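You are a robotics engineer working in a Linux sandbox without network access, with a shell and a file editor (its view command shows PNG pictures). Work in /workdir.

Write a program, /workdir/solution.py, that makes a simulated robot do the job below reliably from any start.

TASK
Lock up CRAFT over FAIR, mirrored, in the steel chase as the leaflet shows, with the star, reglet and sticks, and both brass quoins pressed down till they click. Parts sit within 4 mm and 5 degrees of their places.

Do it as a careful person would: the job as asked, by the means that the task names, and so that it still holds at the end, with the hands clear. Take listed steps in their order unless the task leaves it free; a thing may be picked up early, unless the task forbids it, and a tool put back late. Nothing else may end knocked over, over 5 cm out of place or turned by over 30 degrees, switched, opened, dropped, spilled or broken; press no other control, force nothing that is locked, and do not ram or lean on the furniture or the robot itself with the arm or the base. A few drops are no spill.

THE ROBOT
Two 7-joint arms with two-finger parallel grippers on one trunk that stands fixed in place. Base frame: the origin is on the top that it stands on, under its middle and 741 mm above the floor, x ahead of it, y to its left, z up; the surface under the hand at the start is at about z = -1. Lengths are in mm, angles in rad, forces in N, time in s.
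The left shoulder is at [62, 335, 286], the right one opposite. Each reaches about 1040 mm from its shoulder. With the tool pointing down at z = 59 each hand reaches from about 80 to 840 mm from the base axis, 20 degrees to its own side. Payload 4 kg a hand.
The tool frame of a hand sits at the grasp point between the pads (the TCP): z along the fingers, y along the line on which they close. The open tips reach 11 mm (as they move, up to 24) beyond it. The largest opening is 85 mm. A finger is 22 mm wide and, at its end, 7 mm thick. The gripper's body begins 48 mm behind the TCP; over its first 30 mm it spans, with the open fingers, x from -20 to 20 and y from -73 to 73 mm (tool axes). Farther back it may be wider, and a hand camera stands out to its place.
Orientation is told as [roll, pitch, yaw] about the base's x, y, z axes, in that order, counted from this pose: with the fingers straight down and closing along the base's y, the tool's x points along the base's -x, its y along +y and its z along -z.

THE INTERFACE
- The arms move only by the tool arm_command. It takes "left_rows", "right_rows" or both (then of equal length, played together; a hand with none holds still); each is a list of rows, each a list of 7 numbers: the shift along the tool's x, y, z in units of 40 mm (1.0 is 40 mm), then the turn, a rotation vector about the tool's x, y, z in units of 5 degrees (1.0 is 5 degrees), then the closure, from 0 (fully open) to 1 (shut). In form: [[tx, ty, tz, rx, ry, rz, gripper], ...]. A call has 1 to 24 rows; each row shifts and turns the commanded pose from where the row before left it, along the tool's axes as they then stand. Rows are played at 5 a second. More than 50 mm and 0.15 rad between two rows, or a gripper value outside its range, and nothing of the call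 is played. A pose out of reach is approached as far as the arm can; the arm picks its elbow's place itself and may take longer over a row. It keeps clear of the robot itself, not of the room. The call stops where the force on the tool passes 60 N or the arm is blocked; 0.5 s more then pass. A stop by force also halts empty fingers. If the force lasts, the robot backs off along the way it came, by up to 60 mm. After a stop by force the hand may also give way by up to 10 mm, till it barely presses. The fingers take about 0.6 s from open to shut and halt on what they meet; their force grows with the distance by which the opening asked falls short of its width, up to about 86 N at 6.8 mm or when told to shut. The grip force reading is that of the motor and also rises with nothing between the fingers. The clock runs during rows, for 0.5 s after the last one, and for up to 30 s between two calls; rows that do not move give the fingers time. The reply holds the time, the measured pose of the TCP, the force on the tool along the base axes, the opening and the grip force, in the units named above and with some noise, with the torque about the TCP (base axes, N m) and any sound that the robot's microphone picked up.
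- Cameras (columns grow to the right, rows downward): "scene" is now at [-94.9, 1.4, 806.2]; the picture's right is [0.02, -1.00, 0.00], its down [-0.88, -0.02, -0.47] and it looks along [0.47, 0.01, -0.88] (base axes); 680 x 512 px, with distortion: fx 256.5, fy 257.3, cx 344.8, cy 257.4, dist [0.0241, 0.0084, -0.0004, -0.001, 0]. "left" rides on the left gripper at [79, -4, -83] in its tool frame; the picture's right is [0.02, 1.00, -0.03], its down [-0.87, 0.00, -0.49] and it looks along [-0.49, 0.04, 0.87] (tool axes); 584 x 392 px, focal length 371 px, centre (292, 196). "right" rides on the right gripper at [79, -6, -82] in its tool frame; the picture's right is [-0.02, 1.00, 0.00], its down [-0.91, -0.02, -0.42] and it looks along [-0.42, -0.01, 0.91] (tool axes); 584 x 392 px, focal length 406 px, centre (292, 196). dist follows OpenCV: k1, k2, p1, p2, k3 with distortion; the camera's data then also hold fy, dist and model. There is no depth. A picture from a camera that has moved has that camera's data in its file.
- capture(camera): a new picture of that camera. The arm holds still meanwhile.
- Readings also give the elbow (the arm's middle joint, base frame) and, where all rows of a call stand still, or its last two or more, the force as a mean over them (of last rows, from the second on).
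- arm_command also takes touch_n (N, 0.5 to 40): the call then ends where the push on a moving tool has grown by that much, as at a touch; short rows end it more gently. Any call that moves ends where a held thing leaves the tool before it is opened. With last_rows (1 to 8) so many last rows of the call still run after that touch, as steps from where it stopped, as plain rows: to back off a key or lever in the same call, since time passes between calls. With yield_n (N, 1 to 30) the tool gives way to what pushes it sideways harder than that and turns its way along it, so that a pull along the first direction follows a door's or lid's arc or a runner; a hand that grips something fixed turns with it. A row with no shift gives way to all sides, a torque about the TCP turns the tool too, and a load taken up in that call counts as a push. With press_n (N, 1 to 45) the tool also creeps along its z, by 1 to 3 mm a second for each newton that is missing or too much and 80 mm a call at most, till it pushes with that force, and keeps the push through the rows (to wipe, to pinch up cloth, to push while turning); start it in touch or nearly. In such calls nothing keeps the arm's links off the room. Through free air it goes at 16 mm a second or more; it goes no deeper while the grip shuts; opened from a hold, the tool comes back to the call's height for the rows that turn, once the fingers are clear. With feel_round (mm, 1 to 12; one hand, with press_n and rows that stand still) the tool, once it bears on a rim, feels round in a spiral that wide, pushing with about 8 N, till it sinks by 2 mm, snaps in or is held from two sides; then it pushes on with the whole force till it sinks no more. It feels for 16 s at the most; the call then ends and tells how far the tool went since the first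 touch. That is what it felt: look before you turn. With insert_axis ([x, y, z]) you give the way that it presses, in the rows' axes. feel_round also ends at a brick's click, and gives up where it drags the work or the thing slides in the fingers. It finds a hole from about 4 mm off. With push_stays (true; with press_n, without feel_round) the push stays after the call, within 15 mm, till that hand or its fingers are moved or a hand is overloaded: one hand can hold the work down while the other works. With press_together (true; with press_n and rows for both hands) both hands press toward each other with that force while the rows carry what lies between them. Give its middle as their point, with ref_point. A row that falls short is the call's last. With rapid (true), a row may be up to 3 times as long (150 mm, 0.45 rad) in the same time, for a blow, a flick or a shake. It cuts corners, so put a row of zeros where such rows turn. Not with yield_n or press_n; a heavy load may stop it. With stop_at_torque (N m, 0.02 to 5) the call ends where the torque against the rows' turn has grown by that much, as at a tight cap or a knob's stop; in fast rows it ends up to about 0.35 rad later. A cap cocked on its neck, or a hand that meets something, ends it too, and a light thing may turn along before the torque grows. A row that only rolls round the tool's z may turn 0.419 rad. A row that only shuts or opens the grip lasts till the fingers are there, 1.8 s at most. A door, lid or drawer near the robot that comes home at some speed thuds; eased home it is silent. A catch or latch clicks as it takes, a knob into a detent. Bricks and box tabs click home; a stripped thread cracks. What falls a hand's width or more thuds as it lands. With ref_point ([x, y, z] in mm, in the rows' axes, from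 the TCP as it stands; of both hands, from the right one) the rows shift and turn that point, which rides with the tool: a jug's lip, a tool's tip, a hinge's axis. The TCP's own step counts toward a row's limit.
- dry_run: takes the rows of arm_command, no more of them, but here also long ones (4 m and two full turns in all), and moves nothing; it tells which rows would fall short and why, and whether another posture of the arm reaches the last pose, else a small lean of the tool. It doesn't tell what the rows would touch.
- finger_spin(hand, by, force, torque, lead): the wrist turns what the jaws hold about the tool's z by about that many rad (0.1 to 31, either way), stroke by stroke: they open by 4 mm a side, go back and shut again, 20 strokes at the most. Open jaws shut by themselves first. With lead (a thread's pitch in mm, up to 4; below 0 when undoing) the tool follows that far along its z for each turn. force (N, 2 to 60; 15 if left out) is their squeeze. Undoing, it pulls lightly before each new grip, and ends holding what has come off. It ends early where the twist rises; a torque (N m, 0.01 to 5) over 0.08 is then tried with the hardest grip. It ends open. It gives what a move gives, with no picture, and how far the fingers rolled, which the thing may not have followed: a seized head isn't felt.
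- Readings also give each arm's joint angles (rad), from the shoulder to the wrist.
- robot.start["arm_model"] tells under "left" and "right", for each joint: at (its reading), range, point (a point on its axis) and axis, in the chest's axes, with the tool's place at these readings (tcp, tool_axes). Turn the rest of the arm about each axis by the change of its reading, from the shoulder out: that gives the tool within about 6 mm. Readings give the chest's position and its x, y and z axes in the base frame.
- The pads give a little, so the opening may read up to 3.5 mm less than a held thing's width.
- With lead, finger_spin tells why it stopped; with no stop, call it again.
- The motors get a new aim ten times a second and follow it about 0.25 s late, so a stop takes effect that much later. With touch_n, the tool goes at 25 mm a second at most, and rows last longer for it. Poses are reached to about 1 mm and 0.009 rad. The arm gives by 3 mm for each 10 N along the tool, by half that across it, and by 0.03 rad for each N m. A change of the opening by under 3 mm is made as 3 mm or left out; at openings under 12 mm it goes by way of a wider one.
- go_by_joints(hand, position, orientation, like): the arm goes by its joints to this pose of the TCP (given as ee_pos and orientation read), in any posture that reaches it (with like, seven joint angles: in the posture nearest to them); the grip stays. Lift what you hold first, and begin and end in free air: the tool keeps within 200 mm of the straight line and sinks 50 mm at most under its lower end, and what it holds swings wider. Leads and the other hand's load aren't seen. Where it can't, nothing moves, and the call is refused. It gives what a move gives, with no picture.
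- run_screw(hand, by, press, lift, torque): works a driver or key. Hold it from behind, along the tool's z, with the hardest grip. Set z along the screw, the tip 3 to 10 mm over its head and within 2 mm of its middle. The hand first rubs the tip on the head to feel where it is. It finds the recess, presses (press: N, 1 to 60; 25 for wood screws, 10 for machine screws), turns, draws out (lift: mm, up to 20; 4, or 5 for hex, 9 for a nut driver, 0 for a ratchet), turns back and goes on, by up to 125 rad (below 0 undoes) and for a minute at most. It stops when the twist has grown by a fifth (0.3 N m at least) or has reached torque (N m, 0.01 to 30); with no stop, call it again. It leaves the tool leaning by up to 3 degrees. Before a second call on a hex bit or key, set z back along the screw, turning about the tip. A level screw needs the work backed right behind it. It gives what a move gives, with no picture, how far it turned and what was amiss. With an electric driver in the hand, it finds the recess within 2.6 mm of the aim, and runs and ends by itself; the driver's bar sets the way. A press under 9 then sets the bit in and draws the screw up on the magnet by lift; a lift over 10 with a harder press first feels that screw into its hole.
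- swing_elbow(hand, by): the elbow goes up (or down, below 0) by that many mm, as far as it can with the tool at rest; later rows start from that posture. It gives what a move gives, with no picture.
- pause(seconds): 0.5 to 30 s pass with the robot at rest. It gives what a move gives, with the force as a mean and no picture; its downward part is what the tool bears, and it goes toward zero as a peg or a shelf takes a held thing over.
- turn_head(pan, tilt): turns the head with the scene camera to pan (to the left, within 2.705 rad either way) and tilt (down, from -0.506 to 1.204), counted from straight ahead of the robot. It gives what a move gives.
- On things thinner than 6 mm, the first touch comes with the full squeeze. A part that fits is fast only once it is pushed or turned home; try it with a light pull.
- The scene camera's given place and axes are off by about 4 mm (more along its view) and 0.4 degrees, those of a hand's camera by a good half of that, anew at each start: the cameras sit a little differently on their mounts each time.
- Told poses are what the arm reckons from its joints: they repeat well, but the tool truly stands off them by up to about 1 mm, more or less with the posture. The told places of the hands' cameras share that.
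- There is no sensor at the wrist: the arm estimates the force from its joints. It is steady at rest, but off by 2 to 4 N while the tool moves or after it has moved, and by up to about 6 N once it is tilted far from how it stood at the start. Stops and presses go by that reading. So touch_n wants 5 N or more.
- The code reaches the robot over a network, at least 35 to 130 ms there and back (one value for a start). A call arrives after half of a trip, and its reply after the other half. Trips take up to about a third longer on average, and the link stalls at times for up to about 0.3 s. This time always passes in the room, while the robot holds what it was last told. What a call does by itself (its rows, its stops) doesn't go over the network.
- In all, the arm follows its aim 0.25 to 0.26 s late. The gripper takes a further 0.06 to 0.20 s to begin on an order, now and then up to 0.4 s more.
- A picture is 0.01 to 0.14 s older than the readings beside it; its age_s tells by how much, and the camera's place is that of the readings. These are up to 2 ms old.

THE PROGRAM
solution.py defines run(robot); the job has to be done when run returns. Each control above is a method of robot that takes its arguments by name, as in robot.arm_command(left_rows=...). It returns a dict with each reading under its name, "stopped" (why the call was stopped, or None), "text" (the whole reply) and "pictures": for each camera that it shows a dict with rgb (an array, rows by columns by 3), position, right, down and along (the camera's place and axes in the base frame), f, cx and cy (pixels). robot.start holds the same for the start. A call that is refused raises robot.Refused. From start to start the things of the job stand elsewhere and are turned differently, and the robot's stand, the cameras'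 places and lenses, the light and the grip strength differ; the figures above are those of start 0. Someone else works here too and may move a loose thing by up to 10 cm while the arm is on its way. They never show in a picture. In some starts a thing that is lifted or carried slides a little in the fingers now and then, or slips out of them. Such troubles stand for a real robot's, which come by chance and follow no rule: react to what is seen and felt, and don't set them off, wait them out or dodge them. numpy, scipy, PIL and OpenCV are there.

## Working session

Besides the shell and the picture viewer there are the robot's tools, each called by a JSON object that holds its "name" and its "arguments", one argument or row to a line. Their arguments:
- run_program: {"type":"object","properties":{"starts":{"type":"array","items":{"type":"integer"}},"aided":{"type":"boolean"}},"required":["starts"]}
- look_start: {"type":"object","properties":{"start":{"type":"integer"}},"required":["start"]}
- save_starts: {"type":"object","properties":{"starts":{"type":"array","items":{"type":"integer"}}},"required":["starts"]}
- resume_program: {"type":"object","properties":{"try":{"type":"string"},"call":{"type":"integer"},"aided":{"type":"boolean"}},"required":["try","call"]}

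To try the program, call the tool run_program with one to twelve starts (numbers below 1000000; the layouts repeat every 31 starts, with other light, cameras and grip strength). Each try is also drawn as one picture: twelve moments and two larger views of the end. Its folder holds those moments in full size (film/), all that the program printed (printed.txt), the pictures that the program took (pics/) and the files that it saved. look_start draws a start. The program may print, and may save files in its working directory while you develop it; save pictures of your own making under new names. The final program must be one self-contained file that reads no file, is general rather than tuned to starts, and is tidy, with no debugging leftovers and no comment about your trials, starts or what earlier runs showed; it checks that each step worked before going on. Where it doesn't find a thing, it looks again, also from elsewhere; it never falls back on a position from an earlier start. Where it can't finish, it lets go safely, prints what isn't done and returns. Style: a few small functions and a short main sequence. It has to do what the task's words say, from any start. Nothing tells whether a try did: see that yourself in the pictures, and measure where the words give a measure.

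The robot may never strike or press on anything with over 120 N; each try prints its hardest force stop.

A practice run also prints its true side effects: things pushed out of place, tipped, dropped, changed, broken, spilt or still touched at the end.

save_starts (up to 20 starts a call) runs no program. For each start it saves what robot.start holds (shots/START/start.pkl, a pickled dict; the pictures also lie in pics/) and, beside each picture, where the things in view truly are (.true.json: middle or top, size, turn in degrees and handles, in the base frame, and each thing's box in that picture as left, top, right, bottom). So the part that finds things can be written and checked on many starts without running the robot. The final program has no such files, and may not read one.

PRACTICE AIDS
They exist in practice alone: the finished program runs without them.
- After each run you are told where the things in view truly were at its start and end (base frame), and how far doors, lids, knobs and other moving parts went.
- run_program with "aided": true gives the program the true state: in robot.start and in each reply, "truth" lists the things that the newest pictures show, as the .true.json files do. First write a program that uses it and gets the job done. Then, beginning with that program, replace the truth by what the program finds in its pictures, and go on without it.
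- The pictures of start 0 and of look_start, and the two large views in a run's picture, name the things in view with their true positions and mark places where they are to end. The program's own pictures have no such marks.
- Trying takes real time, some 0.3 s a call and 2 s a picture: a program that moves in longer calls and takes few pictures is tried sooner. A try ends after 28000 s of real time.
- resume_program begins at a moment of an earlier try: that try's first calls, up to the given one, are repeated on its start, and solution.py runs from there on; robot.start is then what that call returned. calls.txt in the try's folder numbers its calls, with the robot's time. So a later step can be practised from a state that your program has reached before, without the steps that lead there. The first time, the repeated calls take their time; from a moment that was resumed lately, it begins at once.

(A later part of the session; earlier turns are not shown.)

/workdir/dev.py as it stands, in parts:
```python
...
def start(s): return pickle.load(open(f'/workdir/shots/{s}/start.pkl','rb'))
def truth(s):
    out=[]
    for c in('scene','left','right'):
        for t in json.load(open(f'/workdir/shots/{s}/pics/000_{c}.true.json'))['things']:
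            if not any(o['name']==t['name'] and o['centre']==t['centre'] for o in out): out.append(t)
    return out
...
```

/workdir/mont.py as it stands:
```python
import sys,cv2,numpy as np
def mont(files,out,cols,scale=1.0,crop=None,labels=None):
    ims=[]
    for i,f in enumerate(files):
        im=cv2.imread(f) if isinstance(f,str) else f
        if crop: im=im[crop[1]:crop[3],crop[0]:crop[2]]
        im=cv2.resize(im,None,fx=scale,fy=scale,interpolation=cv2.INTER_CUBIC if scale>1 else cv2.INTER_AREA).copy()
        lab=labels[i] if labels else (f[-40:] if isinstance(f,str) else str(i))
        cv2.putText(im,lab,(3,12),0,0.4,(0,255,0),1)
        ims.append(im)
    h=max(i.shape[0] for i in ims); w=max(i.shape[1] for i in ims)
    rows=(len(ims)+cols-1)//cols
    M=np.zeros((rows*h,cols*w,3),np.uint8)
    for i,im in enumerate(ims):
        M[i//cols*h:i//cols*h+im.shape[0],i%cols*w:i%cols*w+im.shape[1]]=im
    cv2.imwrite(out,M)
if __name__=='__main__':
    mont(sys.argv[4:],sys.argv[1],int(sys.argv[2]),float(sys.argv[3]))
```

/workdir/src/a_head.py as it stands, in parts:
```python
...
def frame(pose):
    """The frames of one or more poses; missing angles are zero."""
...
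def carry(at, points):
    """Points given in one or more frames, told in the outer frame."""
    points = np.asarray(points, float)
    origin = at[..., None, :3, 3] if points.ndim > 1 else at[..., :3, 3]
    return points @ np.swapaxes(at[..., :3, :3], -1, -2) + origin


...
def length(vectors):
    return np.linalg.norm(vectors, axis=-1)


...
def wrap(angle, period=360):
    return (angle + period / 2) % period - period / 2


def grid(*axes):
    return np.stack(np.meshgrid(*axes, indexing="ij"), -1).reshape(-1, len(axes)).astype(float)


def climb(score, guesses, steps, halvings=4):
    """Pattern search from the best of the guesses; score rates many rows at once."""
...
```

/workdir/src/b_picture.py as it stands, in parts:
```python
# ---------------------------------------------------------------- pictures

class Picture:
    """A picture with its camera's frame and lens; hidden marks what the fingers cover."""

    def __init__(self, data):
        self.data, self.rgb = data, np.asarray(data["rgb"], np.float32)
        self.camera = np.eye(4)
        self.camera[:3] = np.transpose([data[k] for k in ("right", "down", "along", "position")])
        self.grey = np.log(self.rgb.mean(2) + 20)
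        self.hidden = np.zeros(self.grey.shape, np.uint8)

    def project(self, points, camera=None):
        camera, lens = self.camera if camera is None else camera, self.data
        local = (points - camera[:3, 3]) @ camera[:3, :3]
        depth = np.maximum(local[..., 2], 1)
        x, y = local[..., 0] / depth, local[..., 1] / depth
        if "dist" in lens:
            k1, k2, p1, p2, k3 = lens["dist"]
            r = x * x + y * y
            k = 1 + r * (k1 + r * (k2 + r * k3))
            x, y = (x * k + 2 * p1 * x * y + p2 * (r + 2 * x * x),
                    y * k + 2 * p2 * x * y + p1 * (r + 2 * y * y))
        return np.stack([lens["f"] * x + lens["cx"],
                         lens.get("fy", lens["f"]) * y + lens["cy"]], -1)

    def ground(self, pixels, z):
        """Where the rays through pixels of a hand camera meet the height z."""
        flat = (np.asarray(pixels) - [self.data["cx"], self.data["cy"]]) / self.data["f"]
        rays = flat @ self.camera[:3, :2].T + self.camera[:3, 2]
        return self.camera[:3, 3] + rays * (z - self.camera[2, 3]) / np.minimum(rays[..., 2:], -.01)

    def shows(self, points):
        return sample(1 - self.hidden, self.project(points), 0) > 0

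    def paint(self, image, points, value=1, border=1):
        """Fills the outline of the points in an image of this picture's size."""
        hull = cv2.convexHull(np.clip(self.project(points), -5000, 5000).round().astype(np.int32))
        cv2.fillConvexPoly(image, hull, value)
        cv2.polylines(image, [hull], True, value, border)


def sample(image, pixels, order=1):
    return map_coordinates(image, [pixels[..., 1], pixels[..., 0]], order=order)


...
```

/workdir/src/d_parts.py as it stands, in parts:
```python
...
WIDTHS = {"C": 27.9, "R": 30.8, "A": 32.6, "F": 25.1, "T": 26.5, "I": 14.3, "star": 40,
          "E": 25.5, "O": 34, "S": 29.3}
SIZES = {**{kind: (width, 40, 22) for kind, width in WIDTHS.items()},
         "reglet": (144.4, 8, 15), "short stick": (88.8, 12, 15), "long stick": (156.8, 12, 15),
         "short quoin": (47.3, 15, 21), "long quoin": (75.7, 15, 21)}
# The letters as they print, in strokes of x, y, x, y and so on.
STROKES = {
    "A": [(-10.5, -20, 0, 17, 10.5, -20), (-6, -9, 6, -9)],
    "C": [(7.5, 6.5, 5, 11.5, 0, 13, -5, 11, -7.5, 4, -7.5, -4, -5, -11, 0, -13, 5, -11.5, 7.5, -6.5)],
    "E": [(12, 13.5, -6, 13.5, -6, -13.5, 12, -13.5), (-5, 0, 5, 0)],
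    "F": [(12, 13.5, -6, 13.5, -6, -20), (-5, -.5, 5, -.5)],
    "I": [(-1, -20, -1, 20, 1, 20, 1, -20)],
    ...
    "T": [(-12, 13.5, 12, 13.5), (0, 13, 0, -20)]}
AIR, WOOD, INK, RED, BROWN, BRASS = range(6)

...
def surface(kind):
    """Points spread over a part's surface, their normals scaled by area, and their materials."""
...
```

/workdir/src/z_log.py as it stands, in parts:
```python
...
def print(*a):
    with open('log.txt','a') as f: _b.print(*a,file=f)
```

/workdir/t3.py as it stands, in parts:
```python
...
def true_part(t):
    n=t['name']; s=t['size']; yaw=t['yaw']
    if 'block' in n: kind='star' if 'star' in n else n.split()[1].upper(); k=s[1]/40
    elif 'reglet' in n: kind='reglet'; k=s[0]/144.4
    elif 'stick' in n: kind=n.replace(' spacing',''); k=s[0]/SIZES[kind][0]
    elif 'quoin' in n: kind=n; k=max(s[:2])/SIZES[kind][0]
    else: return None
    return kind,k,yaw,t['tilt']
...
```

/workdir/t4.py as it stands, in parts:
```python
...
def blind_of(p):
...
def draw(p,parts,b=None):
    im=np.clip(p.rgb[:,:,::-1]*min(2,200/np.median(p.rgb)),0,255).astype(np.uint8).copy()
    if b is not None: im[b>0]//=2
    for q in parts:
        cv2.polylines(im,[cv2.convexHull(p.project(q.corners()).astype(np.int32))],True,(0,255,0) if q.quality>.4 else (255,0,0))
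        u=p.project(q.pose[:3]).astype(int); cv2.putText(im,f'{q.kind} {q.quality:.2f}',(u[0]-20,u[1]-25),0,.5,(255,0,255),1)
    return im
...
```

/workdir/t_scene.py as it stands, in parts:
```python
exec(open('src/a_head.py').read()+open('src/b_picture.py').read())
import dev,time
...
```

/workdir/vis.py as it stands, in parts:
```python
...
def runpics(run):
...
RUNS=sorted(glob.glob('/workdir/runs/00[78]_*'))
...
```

View /workdir/tmp/m.png

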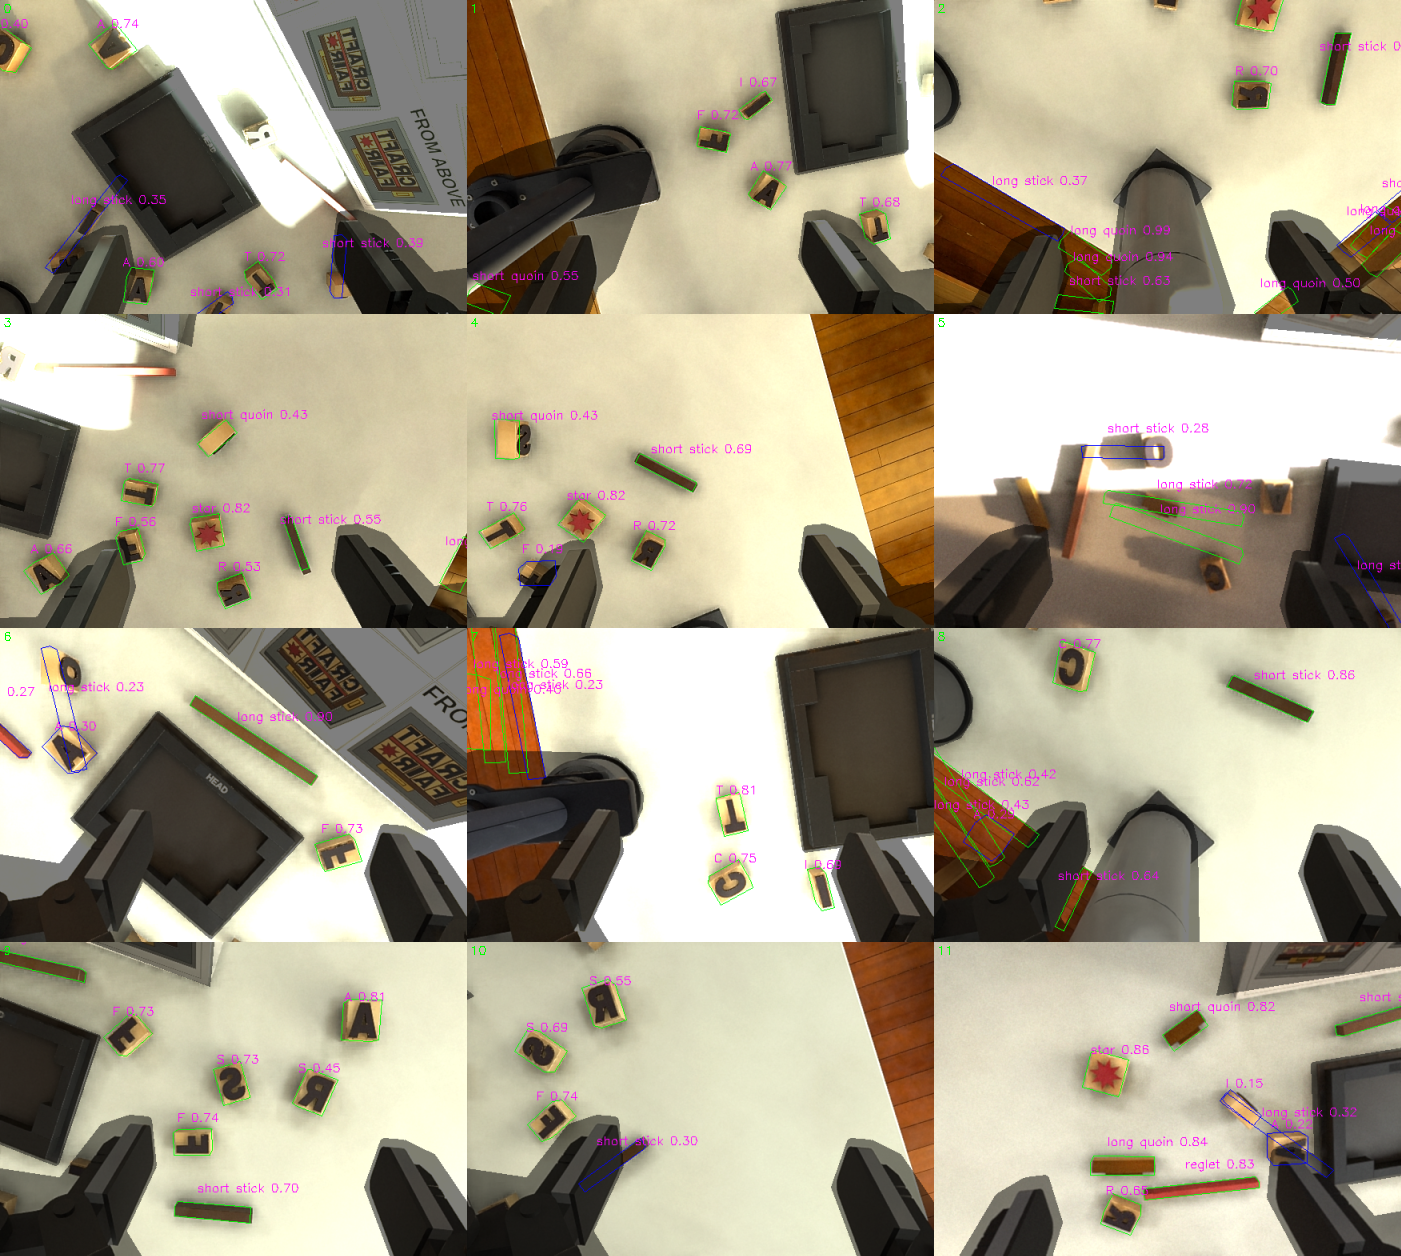

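```bash
cd /workdir && python3 - <<'EOF'
import dev
print({(c,'dist' in dev.start(s)['pictures'][c], dev.start(s)['pictures'][c].get('model'), dev.start(s)['pictures'][c]['rgb'].shape) for s in range(40) for c in ('scene','left','right')})
import re
s=open('src/b_picture.py').read()
a=s.index('class Picture'); b=s.index('    def shows')
s=s[:a]+'''class Picture:
    """An undistorted picture with its camera's frame; hidden marks what the fingers cover."""

    def __init__(self, data):
        self.lens = np.array([[data["f"], 0, data["cx"]],
                              [0, data.get("fy", data["f"]), data["cy"]], [0, 0, 1]], float)
        self.rgb = np.asarray(data["rgb"], np.float32)
        if "dist" in data:
            self.rgb = cv2.undistort(self.rgb, self.lens, np.array(data["dist"], float))
        self.camera = np.eye(4)
        self.camera[:3] = np.transpose([data[k] for k in ("right", "down", "along", "position")])
        self.grey = np.log(self.rgb.mean(2) + 20)
        self.hidden = np.zeros(self.grey.shape, np.uint8)

    def project(self, points, camera=None):
        camera = self.camera if camera is None else camera
        local = (points - camera[:3, 3]) @ camera[:3, :3] @ self.lens.T
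        return local[..., :2] / np.maximum(local[..., 2:], 1)

    def ground(self, pixels, z):
        """Where the rays through the pixels meet the height z."""
        rays = np.insert(pixels, 2, 1, -1) @ np.linalg.inv(self.lens).T @ self.camera[:3, :3].T
        return self.camera[:3, 3] + rays * (z - self.camera[2, 3]) / np.minimum(rays[..., 2:], -.01)

'''+s[b:]
open('src/b_picture.py','w').write(s)
EOF
cat > src/d_see.py <<'EOF'
# ---------------------------------------------------------------- seeing parts

def ramp(values, low, high):
    return np.clip((values - low) / (high - low), 0, 1)


def likeness(picture):
    """For each material, how much each pixel looks like it against its surroundings: -1 to 1."""
    def local(image, operation, mm):
        span = int(mm * picture.lens[0, 0] / picture.camera[2, 3]) | 1
        return cv2.morphologyEx(image, operation, np.ones((span, span)))

    r, g, b = np.moveaxis(np.log(cv2.GaussianBlur(picture.rgb, (0, 0), .8) + 8), -1, 0)
    red, yellow, warm = (tint - local(cv2.blur(tint, (5, 5)), cv2.MORPH_OPEN, 70)
                         for tint in (r - g, g - b + (r - g) / 2, r - b))
    yellow = yellow - red / 2
    light, darkest = local(r, cv2.MORPH_CLOSE, 22), local(r, cv2.MORPH_ERODE, 16)
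    dark = ramp((light - r) / (light - darkest + .15), .3, .6)
    ink, warm = dark * ramp(warm, .6, .3), ramp(warm, .13, .35)
    is_red, is_brass = ramp(red - yellow, .15, .4), ramp(yellow - red, .1, .35)
    solid = np.maximum(warm, .7 * dark) * (1 - is_red)
    bleached = .5 * ramp(r - np.percentile(r, 99.5), -.1, -.05)
    wood = np.maximum(warm * (1 - is_red) * (1 - ink), bleached)
    return 2 * np.float32([1 - np.maximum(warm, dark), wood, ink, is_red,
                           solid * (1 - .3 * is_brass), solid * (.7 + .3 * is_brass)]) - 1


def agreement(picture, maps, kind, frames, scales, stride=1):
    """The area in mm2 that looks as it should, less that which does not, and the whole area."""
    points, normals, stuff = (np.float32(values[::stride].T) for values in surface(kind))
    frames = (np.linalg.inv(picture.camera) @ frames)[:, :3]
    toward = -np.einsum("ni,nij->nj", frames[..., 3], frames[..., :3]) / length(frames[..., 3])[:, None]
    areas = np.maximum(np.float32(toward * stride * scales[:, None] ** 2) @ normals, 0)
    frames[..., 3] /= scales[:, None]
    u, v, w = np.float32(picture.lens @ frames).swapaxes(0, 1) @ np.insert(points, 3, 1, 0)
    height, width = maps.shape[1:]
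    seen = cv2.remap(maps.reshape(-1, width), u / w, np.clip(v / w, 0, height - 1) + stuff * height,
                     cv2.INTER_LINEAR)
    return (areas * seen).sum(1), areas.sum(1)


@dataclass(eq=False)
class Part:
    kind: str
    pose: np.ndarray
    scale: float
    score: float = 0
    quality: float = 0

    def corners(self, margin=0):
        half = np.array(SIZES[self.kind]) / 2 * self.scale + margin
        return carry(frame(self.pose), grid(*[(-1, 1)] * 3) * half)


def lying(kind, scale, rest, place=(0, 0), yaw=0, ground=0):
    height = np.abs(frame([0, 0, 0, 0, *rest])[2, :3]) @ SIZES[kind] * scale
    return np.array([*place, ground + height / 2, yaw, *rest], float)


def identify(picture, maps, pixels, choices, scale):
    """The part that best explains the picture about some pixels; choices are (kind, rest)."""
    def rating(kind, stride):
        def rate(rows):
            good, whole = agreement(picture, maps, kind, frame(rows[:, :6]), rows[:, 6], stride)
            return good / whole ** .3 * (1 - 6 * (rows[:, 6] / scale - 1) ** 2)
        return rate

    rough = []
    for (kind, rest), first in itertools.product(choices, (0, 90, 180, 270)):
        places = picture.ground(pixels, lying(kind, scale, rest)[2])
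        yaws = np.arange(first, first + 90, 18 if kind in WIDTHS else 12) / (1 + (SIZES[kind][0] > 80))
        rows = np.c_[places.repeat(len(yaws), 0), grid(places[:, 0], yaws, *zip(rest), [scale])[:, 1:]]
        rough.append((*climb(rating(kind, 7), rows, (2, 2, 0, 5, 0, 0, 0), 0), kind))
    fine = [(*climb(rating(kind, 1), row, (1, 1, 0, 3, 0, 0, .04), 2), kind)
            for row, _, kind in sorted(rough, key=lambda found: -found[1])[:8]]
    fine.sort(key=lambda found: -found[1])
    row, score, kind = fine[0]
    good, whole = agreement(picture, maps, kind, frame(row[None, :6]), row[6:])
    part = Part(kind, row[:6], row[6], score, good[0] / whole[0]); part.second=next(((f[2],round(f[1]/score,2)) for f in fine if f[2]!=kind),None)
    return part


UPRIGHT = (0, 0)
USUAL = ([(kind, UPRIGHT) for kind in SIZES] + [("short quoin", (90, 0)), ("long quoin", (90, 0))]
         + [(kind, rest) for kind in "EO" for rest in ((90, 0), (0, 90))])
FALLEN = [(kind, rest) for kind in SIZES if "quoin" not in kind
          for rest in [(90, 0), (-90, 0), (0, 90), (0, -90), (180, 0)][:5 if kind in WIDTHS else 1]]


def find_parts(picture, blind, scale):
    maps = likeness(picture)
    maps[:, blind > 0] = 0
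    maps[:, [0, -1]] = 0
    found = []
    count, labels = cv2.connectedComponents(cv2.morphologyEx(np.uint8(maps[AIR] < -.1), cv2.MORPH_OPEN, np.ones((3, 3))))
    for label in range(1, count):
        blob = np.uint8((labels == label) & (maps[AIR] < 0))
        for _ in range(4):
            cells = np.unique(picture.ground(np.argwhere(blob)[:, ::-1], 10)[:, :2] // 6, axis=0)
            if not 14 < len(cells) < 400:
                break
            seeds = picture.project(np.c_[cells * 6 + 3, np.full(len(cells), 10)])
            part = identify(picture, maps, seeds, USUAL, scale)
            if part.quality < .25:
                break
            ring = np.zeros_like(blob)
            picture.paint(ring, part.corners(5))
            picture.paint(ring, part.corners(2), 0)
            part.ring = maps[AIR][ring > 0].mean() * picture.shows(part.corners(3)).mean()
            part.vis = (1 - blind[ring > 0].mean()) * picture.shows(part.corners(3)).mean()
            found.append(part)
            for image in (blob, *maps):
                picture.paint(image, part.corners(1), 0)
    return found


EOF
cat > t5.py <<'EOF'
from t4 import *
from multiprocessing import Pool
cv2.setNumThreads(1)
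def one(run):
    P=runpics(run); T=[(true_part(t),t) for t in dev.truth(P[0].start)]; T=[t for t in T if t[0]]; out=[]
    for p in P:
        t0=time.time(); b=blind_of(p); parts=find_parts(p,b,p.cal[3]); dt=time.time()-t0
        for q in parts:
            d=[length(q.pose[:2]-t['centre'][:2]) for r,t in T]; r,t=T[int(np.argmin(d))]
            per=90 if q.kind=='star' or 'quoin' in q.kind else 180 if q.kind in 'IOS' or q.kind not in WIDTHS else 360
            q.err=(min(d),wrap(q.pose[3]-r[2],per)); q.true=r[0] if min(d)<15 else None
            q.ok=q.true==q.kind and abs(q.err[1])<10 and min(d)<6
        missed=[]
        for r,t in T:
            c=Part(r[0],np.array([*t['centre'][:2],10,r[2]+90*(r[0]=='short quoin'),0,0.]),r[1]).corners(4)
            if (sample(1-b,p.project(np.vstack([c,c.mean(0)])),0)>0).all() and r[0] not in 'OSE' and not any(q.ok and q.true==r[0] and length(q.pose[:2]-t['centre'][:2])<9 for q in parts): missed.append(r[0])
        out.append((p.file,dt,parts,missed)); cv2.imwrite('tmp/d_%d_%s'%(p.start,os.path.basename(p.file)),draw(p,[q for q in parts if q.ring>.3],b))
    return out
if __name__=='__main__':
    R=sum(Pool(2).map(one,RUNS),[]); pickle.dump(R,open('tmp/R.pkl','wb'))
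    print('time',np.mean([r[1] for r in R]),max(r[1] for r in R))
    ok=np.array([[q.quality,q.ring,q.vis,q.err[0],abs(q.err[1])] for r in R for q in r[2] if q.ok and q.vis>.9]); print(len(ok)); print(np.percentile(ok,[0,2,10,50,90,100],axis=0))
    for f,dt,parts,missed in R:
        if missed: print(f[-24:],'MISSED',missed)
        for q in parts:
            if not q.ok and q.ring>.4 and q.vis>.75 and not(q.kind in 'OSE' and q.true in(None,'O','S','E')): print(f[-24:],'FALSE',q.kind,q.true,np.array([q.quality,q.ring,q.vis,*q.err]),q.second)
EOF
export OMP_NUM_THREADS=1 OPENBLAS_NUM_THREADS=1; time python3 t5.py
```

```text
{('scene', True, 'radial', (512, 680, 3)), ('right', False, None, (392, 584, 3)), ('left', False, None, (392, 584, 3))}
time 2.345019593952209 9.68337869644165
218
[[0.29 0.05 0.96 0.02 0.  ]
 [0.44 0.32 0.98 0.22 0.  ]
 [0.6  0.53 1.   0.55 0.  ]
 [0.73 0.84 1.   1.35 0.5 ]
 [0.91 1.   1.   2.67 1.25]
 [0.97 1.   1.   4.7  9.5 ]]
tart10/pics/026_left.png MISSED ['R']
tart10/pics/030_left.png MISSED ['R']
tart10/pics/037_left.png MISSED ['I', 'R']
art10/pics/052_right.png MISSED ['R']
art10/pics/059_right.png MISSED ['R']
art10/pics/062_right.png MISSED ['R']
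art10/pics/066_right.png MISSED ['R']
art10/pics/076_right.png MISSED ['R', 'reglet', 'short stick']
art10/pics/076_right.png FALSE short stick None [ 0.51  0.75  1.   25.46  0.  ] ('E', np.float64(0.49))
art10/pics/076_right.png FALSE I R [0.44 0.7  1.   7.58 0.25] ('R', np.float64(0.82))
art10/pics/080_right.png MISSED ['R']
art10/pics/080_right.png FALSE short quoin None [  0.6    0.56   1.   271.76 -41.25] ('long quoin', np.float64(0.86))
art10/pics/080_right.png FALSE A R [0.47 0.85 1.   1.98 1.25] ('R', np.float64(0.95))
tart10/pics/084_left.png MISSED ['short quoin']
tart10/pics/084_left.png FALSE short stick None [  0.51   0.74   1.    18.71 -83.  ] ('E', np.float64(1.0))
tart10/pics/088_left.png FALSE short stick None [ 0.96  0.43  1.   30.68  0.  ] ('long stick', np.float64(0.9))
tart10/pics/091_left.png FALSE short quoin None [ 0.26  0.79  1.   19.63  1.  ] ('E', np.float64(0.46))
tart4/pics/068_right.png FALSE long quoin None [  0.45   0.44   1.   250.19  35.75] ('short quoin', np.float64(0.97))
tart16/pics/026_left.png MISSED ['R']
tart16/pics/030_left.png MISSED ['A']
tart16/pics/034_left.png FALSE short quoin None [ 0.31  0.66  1.   17.43 32.25] ('I', np.float64(0.96))
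art16/pics/059_right.png MISSED ['A']
art16/pics/066_right.png FALSE I R [0.46 0.41 0.78 6.88 1.5 ] ('R', np.float64(0.98))
tart16/pics/084_left.png FALSE short stick None [ 0.65  0.8   1.   35.79  0.25] ('long stick', np.float64(0.85))
tart16/pics/084_left.png FALSE F None [  0.64   0.63   1.   163.73 -56.75] ('E', np.float64(0.8))
art16/pics/091_right.png FALSE short quoin None [  0.43   0.46   1.   226.63   7.25] ('long quoin', np.float64(0.86))
art16/pics/091_right.png FALSE short quoin None [  0.36   0.54   1.   221.96  43.  ] ('short stick', np.float64(0.83))
tart16/pics/097_left.png MISSED ['R']
tart16/pics/097_left.png FALSE short stick None [  0.34   0.49   1.   409.47  77.  ] ('short quoin', np.float64(0.63))
tart16/pics/097_left.png FALSE F None [  0.54   0.68   1.   165.53 -56.  ] ('E', np.float64(0.69))
tart2/pics/053_right.png MISSED ['A']
tart2/pics/079_right.png FALSE I None [  0.68   0.45   1.    74.95 -53.5 ] ('E', np.float64(0.95))
tart20/pics/089_left.png FALSE reglet None [  0.71   0.46   0.88 215.88   8.75] ('long stick', np.float64(0.21))
tart20/pics/093_left.png MISSED ['R', 'A']
tart28/pics/026_left.png MISSED ['F']
tart28/pics/026_left.png FALSE E F [0.53 0.74 1.   0.87 3.  ] ('O', np.float64(0.95))
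tart28/pics/033_left.png MISSED ['F']
tart28/pics/033_left.png FALSE E F [ 0.57  0.63  1.    3.03 -3.75] ('O', np.float64(0.93))
tart28/pics/037_left.png MISSED ['F']
tart28/pics/037_left.png FALSE E F [0.61 0.54 1.   2.41 2.25] ('O', np.float64(0.85))
art28/pics/055_right.png MISSED ['F']
art28/pics/055_right.png FALSE E F [ 0.59  0.65  1.    2.17 -4.75] ('O', np.float64(0.95))
art28/pics/059_right.png MISSED ['F']
art28/pics/059_right.png FALSE E F [0.62 0.52 1.   1.02 1.  ] ('O', np.float64(0.85))
art28/pics/062_right.png MISSED ['F']
art28/pics/062_right.png FALSE E F [0.61 0.78 1.   0.8  2.5 ] ('O', np.float64(0.91))
art28/pics/066_right.png MISSED ['F', 'A']
art28/pics/066_right.png FALSE E F [0.62 0.72 1.   2.91 1.  ] ('O', np.float64(0.95))
art28/pics/066_right.png FALSE short stick None [  0.32   0.4    1.    27.29 -15.75] ('short quoin', np.float64(0.9))
art28/pics/069_right.png MISSED ['long stick']
art28/pics/069_right.png FALSE long quoin None [ 0.57  0.69  0.98 38.62  0.25] ('short quoin', np.float64(0.75))
art28/pics/069_right.png FALSE short stick None [ 0.71  0.7   1.   34.07  0.25] ('long stick', np.float64(0.85))
tart28/pics/074_left.png FALSE short stick None [  0.35   0.4    0.87 157.96  11.75] ('O', np.float64(0.58))
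art28/pics/085_right.png MISSED ['F']
art28/pics/085_right.png FALSE short quoin F [ 0.53  0.9   1.    7.35 -4.25] ('T', np.float64(0.56))
art28/pics/089_right.png MISSED ['R']
tart5/pics/058_right.png FALSE short stick None [ 0.74  0.65  0.81 27.42  0.25] ('long stick', np.float64(0.93))
start5/pics/086_left.png FALSE reglet None [  0.52   0.41   1.   522.99  30.25] ('E', np.float64(0.25))
start7/pics/025_left.png FALSE I R [ 0.45  0.54  0.88 12.62 87.25] ('short stick', np.float64(0.95))
tart7/pics/083_right.png MISSED ['R']
tart7/pics/083_right.png FALSE S R [0.41 0.93 1.   0.86 1.  ] ('A', np.float64(1.0))
tart7/pics/086_right.png FALSE short quoin None [  0.31   0.5    1.   347.82  -6.25] ('long quoin', np.float64(0.43))
tart7/pics/086_right.png FALSE short quoin None [  0.3    0.43   1.   356.61 -24.75] ('star', np.float64(0.67))
tart7/pics/086_right.png FALSE short stick None [  0.25   0.57   1.   374.52  51.25] ('E', np.float64(0.62))
start7/pics/096_left.png MISSED ['I']
start7/pics/096_left.png FALSE short quoin None [  0.25   0.5    1.   189.1   -0.75] ('E', np.float64(0.51))/workdir/src/d_see.py:79: RuntimeWarning: invalid value encountered in scalar divide
  part = Part(kind, row[:6], row[6], score, good[0] / whole[0]); part.second=next(((f[2],round(f[1]/score,2)) for f in fine if f[2]!=kind),None)

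real	2m53.150s
user	4m55.746s
sys	0m0.476s
```

```bash
cd /workdir && cat > t6.py <<'EOF'
from t4 import *
ims=[];labs=[]
for a in sys.argv[1:]:
    s,n,kind=a.split(':'); kind=kind.replace('_',' ')
    P=runpics([r for r in RUNS if r.endswith('start'+s)][0]); p=[p for p in P if '/'+n in p.file][0]
    T=[t for t in dev.truth(int(s)) if true_part(t) and true_part(t)[0]==kind]
    u=min((p.project(np.array([*t['centre'][:2],12.])) for t in T),key=lambda u:length(u-(292,196)))
    M=likeness(p); h=int(p.lens[0,0]/p.camera[2,3]*(50 if kind in WIDTHS else 100))
    c=lambda im: cv2.resize(cv2.getRectSubPix(np.float32(im),(2*h,2*h),tuple(u)),(170,170),interpolation=cv2.INTER_CUBIC)
    rgb=c(p.rgb[:,:,::-1]); ims+=[np.clip(rgb*240/rgb.max(),0,255).astype(np.uint8)]+[np.clip((np.dstack([c(M[i]) for i in ch])+1)*127,0,255).astype(np.uint8) for ch in ((INK,WOOD,RED) if kind in WIDTHS else (BROWN,BRASS,RED),)]; labs+=[a,'']
mont(ims,'tmp/m.png',8,1,labels=labs)
EOF
python3 t6.py 28:026:F 28:055:F 28:062:F 28:085:F 28:066:A 28:089:R 28:069:long_stick 10:026:R 10:052:R 10:037:I 10:076:short_stick 10:076:reglet 10:080:R 10:084:short_quoin 16:026:R 16:030:A 16:097:R 2:053:A 20:093:R 7:083:R 7:096:I
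```

```text
(no output)
```

View /workdir/tmp/m.png

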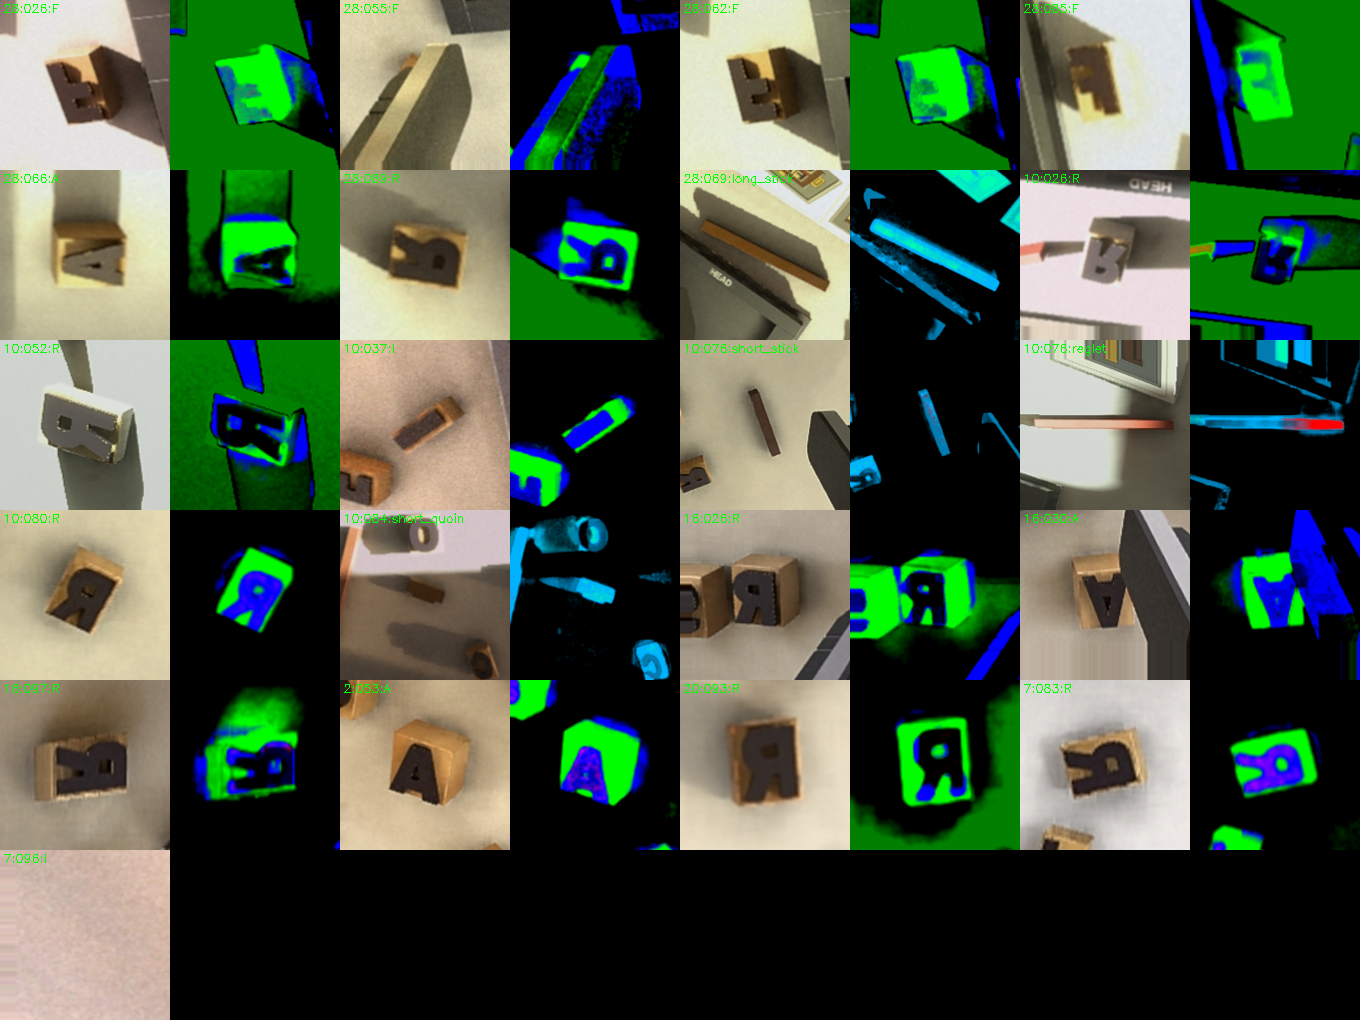

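```bash
cd /workdir && python3 - <<'EOF'
s=open('src/d_parts.py').read()
a=s.index('AIR, WOOD')
s=s[:a]+'''UPRIGHT, ON_SIDE, ON_END = (0, 0), (90, 0), (0, 90)


def face_outlines(kind):
    """The outlines of a block's raised, mirrored face, with the face on their left."""
    if kind == "star":
        corners = np.exp(1j * np.pi * np.arange(16) / 8) * np.tile([18, 10], 8)
        return [np.c_[corners.real, corners.imag]]
    half = np.int32([2 * WIDTHS[kind] - 10, 68])
    face = np.zeros(2 * half[::-1] + 1, np.uint8)
    for stroke in STROKES[kind]:
        cv2.polylines(face, [np.int32(np.reshape(stroke, (-1, 2)) * (-4, 4) + half)], False, 1, 29)
    contours, _ = cv2.findContours(face, cv2.RETR_LIST, cv2.CHAIN_APPROX_NONE)
    return [(cv2.approxPolyDP(contour, 2.5, True)[::-1, 0] - half) / 4 for contour in contours]


def prism_edges(low, high, bottom, top, channel):
    """Short pieces of a prism's edges: both ends, the normals of both faces, and a channel."""
    low, high = np.insert(low, 2, bottom, 1), np.insert(high, 2, top, 1)
    walls = np.cross(low - np.roll(low, 1, 0), high - low)
    for i in range(len(low)):
        for a, b, left, right in ((high[i - 1], high[i], (0, 0, 1), walls[i]),
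                                  (low[i - 1], low[i], walls[i], (0, 0, -1)),
                                  (low[i - 1], high[i - 1], walls[i - 1], walls[i])):
            points = np.linspace(a, b, int(length(b - a) / 4 + 2))
            yield from ((p, q, left, right, [channel] * 3) for p, q in zip(points, points[1:]))


@lru_cache(None)
def edges_of(kind):
    size, square = np.array(SIZES[kind], float), np.array([(1, 1), (-1, 1), (-1, -1), (1, -1)]) / 2
    outline = square * size[:2]
    if kind in WIDTHS:
        prisms = [(outline, outline, 0, 18, 0)] + [(f, f, 18, 22, 1) for f in face_outlines(kind)]
    elif "quoin" in kind:
        rib = square * (.6 * size[0], 6.5)
        prisms = [(square * (size[0] - 3, 9.5), outline, 0, 9, 0), (outline, outline, 9, 15, 0),
                  (rib, rib, 15, 21, 0)]
    else:
        prisms = [(outline, outline, 0, 15, 0)]
    edges = np.array([edge for prism in prisms for edge in prism_edges(*prism)], np.float32)
    edges[:, :2, 2] -= size[2] / 2
    return edges


'''
open('src/d_parts.py','w').write(s)
EOF
cat > src/d_see.py <<'EOF'
# ---------------------------------------------------------------- seeing parts

def slopes(picture, blind, blur):
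    """Evened-out gradients of two channels, one above the other: how much warmer a body is than
    the ground, and how much darker a face is than the wood."""
    r, g, b = np.moveaxis(np.log(picture.rgb + 12), -1, 0)
    fields = []
    for image in (r - b - .3 * g, -g):
        band = cv2.GaussianBlur(image, (0, 0), blur) - cv2.GaussianBlur(image, (0, 0), 3 * blur)
        slope = np.dstack(np.gradient(band)) * blur
        strongest = cv2.dilate(length(slope), np.ones((int(4 * blur) | 1,) * 2))
        fields.append(slope * ((1 - blind) / (cv2.GaussianBlur(strongest, (0, 0), blur) + .012))[..., None])
    return np.float32(np.vstack(fields))


def agreement(picture, field, kind, frames, scales, shifts=((0, 0),), stride=1):
    """How many pixels of a part's outlines the picture bears out, for each frame and each shift
    in the picture, and how long these outlines are."""
    edges = edges_of(kind)[::stride]
    frames = (np.linalg.inv(picture.camera) @ frames)[:, :3]
    frames[..., 3] /= np.reshape(scales, (-1, 1))
    eyes = -np.einsum("ni,nij->nj", frames[..., 3], frames[..., :3])
    left, right = (eyes @ edges[:, i].T > (edges[:, 0] * edges[:, i]).sum(1) for i in (2, 3))
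    face_seen = (edges[:, 4, 0] == 0) | (eyes[:, 2:] > -.2 * length(eyes)[:, None])
    which, edge = np.nonzero((left != right) & face_seen)
    view = np.float32(picture.lens @ frames)[which]
    ends = np.einsum("nij,nkj->kin", view[..., :3], edges[edge, :2]) + view[..., 3].T
    a, b = ends[:, :2] / ends[:, 2:]
    (u, v), (du, dv) = (a + b)[..., None] / 2 + np.float32(shifts).T[:, None], b - a
    height = len(field) // 2
    seen = cv2.remap(field, u, np.clip(v, 0, height - 1) + edges[edge, 4, :1] * height, cv2.INTER_LINEAR)
    flux = (seen[..., 1] * dv[:, None] - seen[..., 0] * du[:, None]) * np.where(left[which, edge], 1, -1)[:, None]
    starts = np.searchsorted(which, np.arange(len(frames)))
    return np.add.reduceat(flux, starts), np.add.reduceat(np.hypot(du, dv), starts)[:, None]


@dataclass(eq=False)
class Part:
    kind: str
    pose: np.ndarray
    scale: float
    score: float = 0
    quality: float = 0

    def corners(self, margin=0):
        half = np.array(SIZES[self.kind]) / 2 * self.scale + margin
        return carry(frame(self.pose), grid(*[(-1, 1)] * 3) * half)


def lying(kind, scale, rest, place=(0, 0), yaw=0, ground=0):
    height = np.abs(frame([0, 0, 0, 0, *rest])[2, :3]) @ SIZES[kind] * scale
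    return np.array([*place, ground + height / 2, yaw, *rest], float)


def identify(picture, fields, pixels, choices, scale):
    """The part that best explains the picture about some pixels; choices are (kind, rest)."""
    def rate(rows):
        good, whole = agreement(picture, fields[1], kind, frame(rows[:, :6]), rows[:, 6])
        return (good / whole ** .6)[:, 0] * (1 - (2 if kind in "EOS" else 15) * (rows[:, 6] / scale - 1) ** 2)

    rough, middle, fine = [], pixels.mean(0), []
    for kind, rest in choices:
        z = lying(kind, scale, rest)[2]
        yaws = range(0, 180, 4) if SIZES[kind][0] > 80 else range(0, 360, 10)
        poses = grid(*zip(picture.ground(middle, z)), yaws, *zip(rest))
        good, whole = agreement(picture, fields[0], kind, frame(poses), scale, pixels - middle, 2)
        scores = good / whole ** .6
        for _ in range(2):
            i, j = np.unravel_index(scores.argmax(), scores.shape)
            rough.append((scores[i, j], kind, [*picture.ground(pixels[j], z), *poses[i, 3:], scale]))
            scores[np.abs(wrap(poses[:, 3] - poses[i, 3])) < 45] = -9
    for _, kind, row in sorted(rough, reverse=True)[:12]:
        fine.append((*climb(rate, row, (1.2, 1.2, 0, 3, 0, 0, .04), 2), kind))
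    fine.sort(key=lambda found: -found[1])
    row, score, kind = fine[0]
    good, whole = agreement(picture, fields[1], kind, frame(row[None, :6]), row[6:])
    part = Part(kind, row[:6], row[6], score, (good / whole).item()); part.second=next(((f[2],round(float(f[1]/score),2)) for f in fine if f[2]!=kind),None)
    return part


USUAL = ([(kind, UPRIGHT) for kind in SIZES] + [("short quoin", (90, 0)), ("long quoin", (90, 0))]
         + [(kind, rest) for kind in "EO" for rest in ((90, 0), (0, 90))])


def find_parts(picture, blind, scale):
    pixel = picture.lens[0, 0] / picture.camera[2, 3]
    def local(image, operation, mm):
        return cv2.morphologyEx(image, operation, np.ones((int(mm * pixel) | 1,) * 2))
    r, g, b = np.moveaxis(np.log(cv2.GaussianBlur(picture.rgb, (0, 0), 1.2) + 8), -1, 0)
    floor = local(local(r - b + blind, cv2.MORPH_OPEN, 70), cv2.MORPH_DILATE, 10) > .6
    blind = blind.copy(); blind[[0, -1]] = 1
    fields = [slopes(picture, blind, 2 * pixel), slopes(picture, blind, max(1, .7 * pixel))]
    marks = (local(r - b, cv2.MORPH_TOPHAT, 60) > .25) | (local(g, cv2.MORPH_BLACKHAT, 30) > .3)
    marks = local(local(np.uint8(marks & ~floor & (blind == 0)), cv2.MORPH_CLOSE, 6), cv2.MORPH_OPEN, 5)
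    found = []
    count, labels = cv2.connectedComponents(marks)
    for label in range(1, count):
        blob = np.uint8(labels == label) & marks
        for _ in range(4):
            cells = np.unique(picture.ground(np.argwhere(blob)[:, ::-1], 10)[:, :2] // 4, axis=0)
            if not 25 < len(cells) < 1200:
                break
            seeds = picture.project(np.c_[cells * 4 + 2, np.full(len(cells), 10)])
            part = identify(picture, fields, seeds, USUAL, scale)
            if part.quality < .25:
                break
            ring = np.zeros_like(blob)
            picture.paint(ring, part.corners(5))
            picture.paint(ring, part.corners(2), 0)
            picture.paint(ring, part.corners(-2), 2)
            part.vis = (1 - blind[ring == 1].mean()) * picture.shows(part.corners(3)).mean()
            part.tint = np.array([np.median(t[ring == 2]) - np.median(t[ring == 1]) for t in (r - g, g - b, g)] + [np.median((r-b)[ring == 1])])
            part.ring = 1
            found.append(part)
            for image in (blob, marks, *np.vsplit(fields[0], 2), *np.vsplit(fields[1], 2)):
                picture.paint(image, part.corners(2), 0)
    return found


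EOF
sed -i 's/print(f\[-24:\],.FALSE.,q.kind,q.true,np.array(\[q.quality,q.ring,q.vis,\*q.err\]),q.second)/print(f[-24:],"FALSE",q.kind,q.true,np.array([q.quality,q.vis,*q.err]),q.tint,q.second)/; s/q.ring>.4 and q.vis>.75/q.quality>.36 and q.vis>.9/' t5.py
export OMP_NUM_THREADS=1 OPENBLAS_NUM_THREADS=1; time python3 t5.py
```

```text
time 2.8259921111459807 9.073405742645264
211
[[0.29 1.   0.94 0.18 0.  ]
 [0.34 1.   0.98 0.32 0.  ]
 [0.42 1.   1.   0.62 0.  ]
 [0.6  1.   1.   1.49 0.5 ]
 [0.73 1.   1.   3.14 1.  ]
 [0.8  1.   1.   5.33 2.  ]]
tart10/pics/026_left.png MISSED ['R']
tart10/pics/030_left.png MISSED ['R']
tart10/pics/037_left.png MISSED ['R']
tart10/pics/037_left.png FALSE short stick None [ 0.4   1.   55.8  28.25] [ 0.02  0.06 -0.15  0.06] ('long stick', 0.99)
art10/pics/052_right.png MISSED ['R']
art10/pics/059_right.png MISSED ['R']
art10/pics/062_right.png MISSED ['R']
art10/pics/066_right.png MISSED ['R']
art10/pics/066_right.png FALSE long quoin None [ 0.42  1.   37.48 -0.25] [ 0.13  0.1  -0.4   0.01] ('reglet', 0.97)
art10/pics/076_right.png MISSED ['reglet']
art10/pics/076_right.png FALSE long stick reglet [ 0.63  1.    4.73 -0.75] [ 0.21  0.14 -0.33  0.02] ('short stick', 0.93)
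tart10/pics/084_left.png MISSED ['long stick', 'short quoin']
tart10/pics/084_left.png FALSE reglet long stick [0.58 1.   6.58 0.75] [ 0.32  0.22 -0.47  0.29] ('long quoin', 0.88)
tart10/pics/088_left.png FALSE long quoin None [ 0.5   1.   39.01 -0.25] [ 0.34  0.18 -0.53  0.4 ] ('short stick', 0.78)
tart10/pics/091_left.png MISSED ['long stick', 'short quoin', 'long quoin']
tart10/pics/091_left.png FALSE O long quoin [  0.45   1.     9.98 -89.75] [ 0.28  0.48 -0.07  0.26] ('E', 0.92)
tart10/pics/091_left.png FALSE reglet long stick [0.58 1.   2.07 0.75] [ 0.31  0.16 -0.62  0.3 ] ('long stick', 0.95)
tart10/pics/091_left.png FALSE O short quoin [ 0.37  1.    7.04 -2.  ] [ 0.23  0.44 -0.48  0.37] ('long stick', 0.9)
tart4/pics/054_right.png FALSE short stick None [ 0.74  1.   37.15  0.25] [ 0.37  0.17 -0.95  0.3 ] ('long stick', 0.97)
tart4/pics/065_right.png MISSED ['long stick']
tart4/pics/065_right.png FALSE long stick None [ 0.64  1.   17.55  0.25] [ 0.35  0.17 -0.75  0.3 ] ('reglet', 0.89)
tart4/pics/079_right.png MISSED ['reglet']
tart4/pics/079_right.png FALSE reglet reglet [ 0.71  1.   11.17  0.5 ] [ 0.86 -0.11 -0.89  0.35] ('short quoin', 0.31)
start4/pics/084_left.png MISSED ['long quoin']
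start4/pics/084_left.png FALSE short stick long quoin [0.42 1.   9.72 0.5 ] [ 0.27  0.9  -0.81  0.3 ] ('long quoin', 0.99)
start4/pics/087_left.png FALSE reglet None [  0.38   1.   198.35  -4.  ] [ 0.05  0.19 -0.1   1.28] ('long stick', 0.93)
art16/pics/052_right.png FALSE short stick long stick [0.64 1.   8.41 0.5 ] [ 0.32  0.18 -0.49  0.35] ('long stick', 0.94)
tart16/pics/084_left.png MISSED ['long quoin']
tart16/pics/084_left.png FALSE O long quoin [ 0.43  1.    9.03 88.25] [ 0.18  0.68 -0.17  0.17] ('long quoin', 0.99)
tart16/pics/084_left.png FALSE F None [  0.64   1.   163.25 -57.  ] [ 0.15  0.2  -0.49  0.25] ('E', 0.88)
tart16/pics/097_left.png MISSED ['reglet', 'long quoin']
tart16/pics/097_left.png FALSE A None [ 0.36  1.   91.94 -0.5 ] [ 0.17  0.25 -0.06  0.17] ('O', 0.96)
tart16/pics/097_left.png FALSE reglet reglet [ 0.69  1.   13.3  -0.5 ] [ 0.63  0.04 -0.74  0.2 ] ('long quoin', 0.66)
tart16/pics/097_left.png FALSE F None [  0.55   1.   165.39 -58.5 ] [ 0.11  0.02 -0.67  0.29] ('E', 0.85)
start2/pics/036_left.png FALSE short stick None [ 0.7   1.   39.95  0.75] [ 0.36  0.25 -0.89  0.32] ('long stick', 0.87)
tart2/pics/060_right.png MISSED ['long stick']
tart2/pics/063_right.png MISSED ['reglet', 'long stick']
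tart2/pics/063_right.png FALSE reglet None [ 0.71  0.99 15.14  0.  ] [ 0.87 -0.03 -0.98  0.33] ('short stick', 0.42)
tart2/pics/063_right.png FALSE long stick long stick [ 0.71  1.   10.02  0.75] [ 0.36  0.39 -0.71  0.31] ('short stick', 0.83)
tart2/pics/076_right.png MISSED ['long stick']
tart2/pics/076_right.png FALSE reglet long stick [0.7  1.   2.95 0.  ] [ 0.36  0.39 -0.76  0.32] ('long stick', 0.92)
start2/pics/084_left.png MISSED ['long quoin']
start2/pics/084_left.png FALSE E long quoin [ 0.42  1.    3.46 89.25] [ 0.34  1.22 -0.73  0.35] ('O', 0.91)
start2/pics/091_left.png MISSED ['long quoin']
start2/pics/091_left.png FALSE short stick long quoin [0.47 1.   9.03 0.75] [ 0.35  1.3  -0.49  0.33] ('long quoin', 0.97)
art20/pics/065_right.png MISSED ['reglet']
art20/pics/065_right.png FALSE reglet None [ 0.66  1.   17.35  0.5 ] [ 0.65 -0.01 -0.49  0.33] ('long stick', 0.41)
tart20/pics/093_left.png MISSED ['R', 'short stick']
tart20/pics/093_left.png FALSE short stick short stick [ 0.61  1.   11.1   0.5 ] [ 0.34  0.14 -0.87  0.2 ] ('long stick', 0.9)
tart20/pics/093_left.png FALSE I R [0.48 1.   8.61 0.25] [ 0.13  0.01 -1.25  0.21] ('T', 0.96)
art28/pics/052_right.png FALSE reglet None [ 0.46  1.   24.66  0.5 ] [ 0.08  0.13 -0.57  0.12] ('short stick', 0.81)
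art28/pics/059_right.png MISSED ['F']
art28/pics/059_right.png FALSE E F [0.62 1.   0.84 1.5 ] [ 0.23  0.38 -1.1   0.12] ('F', 0.99)
art28/pics/062_right.png FALSE reglet None [ 0.45  0.99 23.24 -0.25] [ 0.08  0.08 -0.64  0.17] ('long stick', 0.8)
art28/pics/066_right.png MISSED ['F']
art28/pics/066_right.png FALSE O F [0.61 1.   2.17 0.5 ] [ 0.19  0.39 -0.98  0.01] ('F', 0.96)
tart28/pics/081_left.png MISSED ['reglet']
tart28/pics/081_left.png FALSE reglet None [ 0.66  1.   15.23  0.  ] [ 0.71  0.16 -1.13  0.2 ] ('long quoin', 0.55)
art28/pics/085_right.png MISSED ['F', 'short quoin']
art28/pics/085_right.png FALSE O short quoin [0.41 1.   2.48 0.75] [ 0.24  1.38 -0.58  0.2 ] ('E', 0.96)
art28/pics/089_right.png MISSED ['long quoin']
art28/pics/089_right.png FALSE short stick long quoin [ 0.47  1.    6.61 -0.25] [ 0.25  1.6  -0.52  0.24] ('long quoin', 0.89)
art28/pics/089_right.png FALSE short stick None [ 0.65  1.   26.32  0.5 ] [ 0.28  0.57 -0.04  0.41] ('long stick', 0.92)
art28/pics/092_right.png MISSED ['short quoin']
art28/pics/092_right.png FALSE E short quoin [0.52 1.   3.77 0.  ] [ 0.28  1.29 -0.9   0.21] ('short quoin', 0.97)
start5/pics/025_left.png FALSE reglet long stick [0.74 0.99 5.68 0.5 ] [ 0.29  0.22 -0.84  0.17] ('long stick', 0.95)
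tart5/pics/058_right.png FALSE short stick None [ 0.71  1.   38.4   0.5 ] [ 0.27  0.25 -0.69  0.2 ] ('long stick', 0.82)
tart5/pics/075_right.png FALSE short stick None [ 0.64  1.   41.99  0.5 ] [ 0.3   0.28 -0.63  0.19] ('reglet', 0.8)
start5/pics/090_left.png MISSED ['short quoin', 'long quoin']
start5/pics/090_left.png FALSE E short quoin [  0.39   1.    11.62 -91.  ] [ 0.38  0.81 -0.76  0.14] ('short quoin', 0.95)
start5/pics/090_left.png FALSE short stick long quoin [ 0.41  1.   10.24  0.  ] [ 0.4   0.84 -0.73  0.13] ('O', 0.98)
start7/pics/025_left.png FALSE R None [   0.42    0.96   74.4  -162.5 ] [ 0.16  0.18 -0.95  0.11] ('S', 0.89)
tart7/pics/065_right.png MISSED ['long stick']
tart7/pics/065_right.png FALSE long stick long stick [ 0.67  1.   10.51 -1.  ] [ 0.34  0.46 -0.92  0.03] ('reglet', 0.93)
tart7/pics/068_right.png FALSE long stick None [   0.36    1.   1086.3   -57.  ] [ 0.12  0.12 -0.43  1.4 ] ('reglet', 0.76)
start7/pics/076_left.png MISSED ['short quoin']
start7/pics/076_left.png FALSE I short quoin [0.39 1.   1.81 1.  ] [ 0.48  1.04 -1.26  0.11] ('short quoin', 0.95)
start7/pics/076_left.png FALSE R None [   0.43    1.     75.86 -162.  ] [ 0.16  0.16 -0.9   0.12] ('S', 0.97)
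start7/pics/091_left.png MISSED ['long quoin']
start7/pics/091_left.png FALSE I None [ 0.47  1.   15.61 89.25] [ 0.49  0.9  -1.27  0.11] ('short stick', 1.0)
start7/pics/096_left.png MISSED ['I', 'long quoin']
start7/pics/096_left.png FALSE short stick long quoin [ 0.39  1.   10.02  0.5 ] [ 0.54  1.04 -1.41  0.11] ('long quoin', 0.93)
real	3m24.368s
user	5m58.220s
sys	0m1.735s
```

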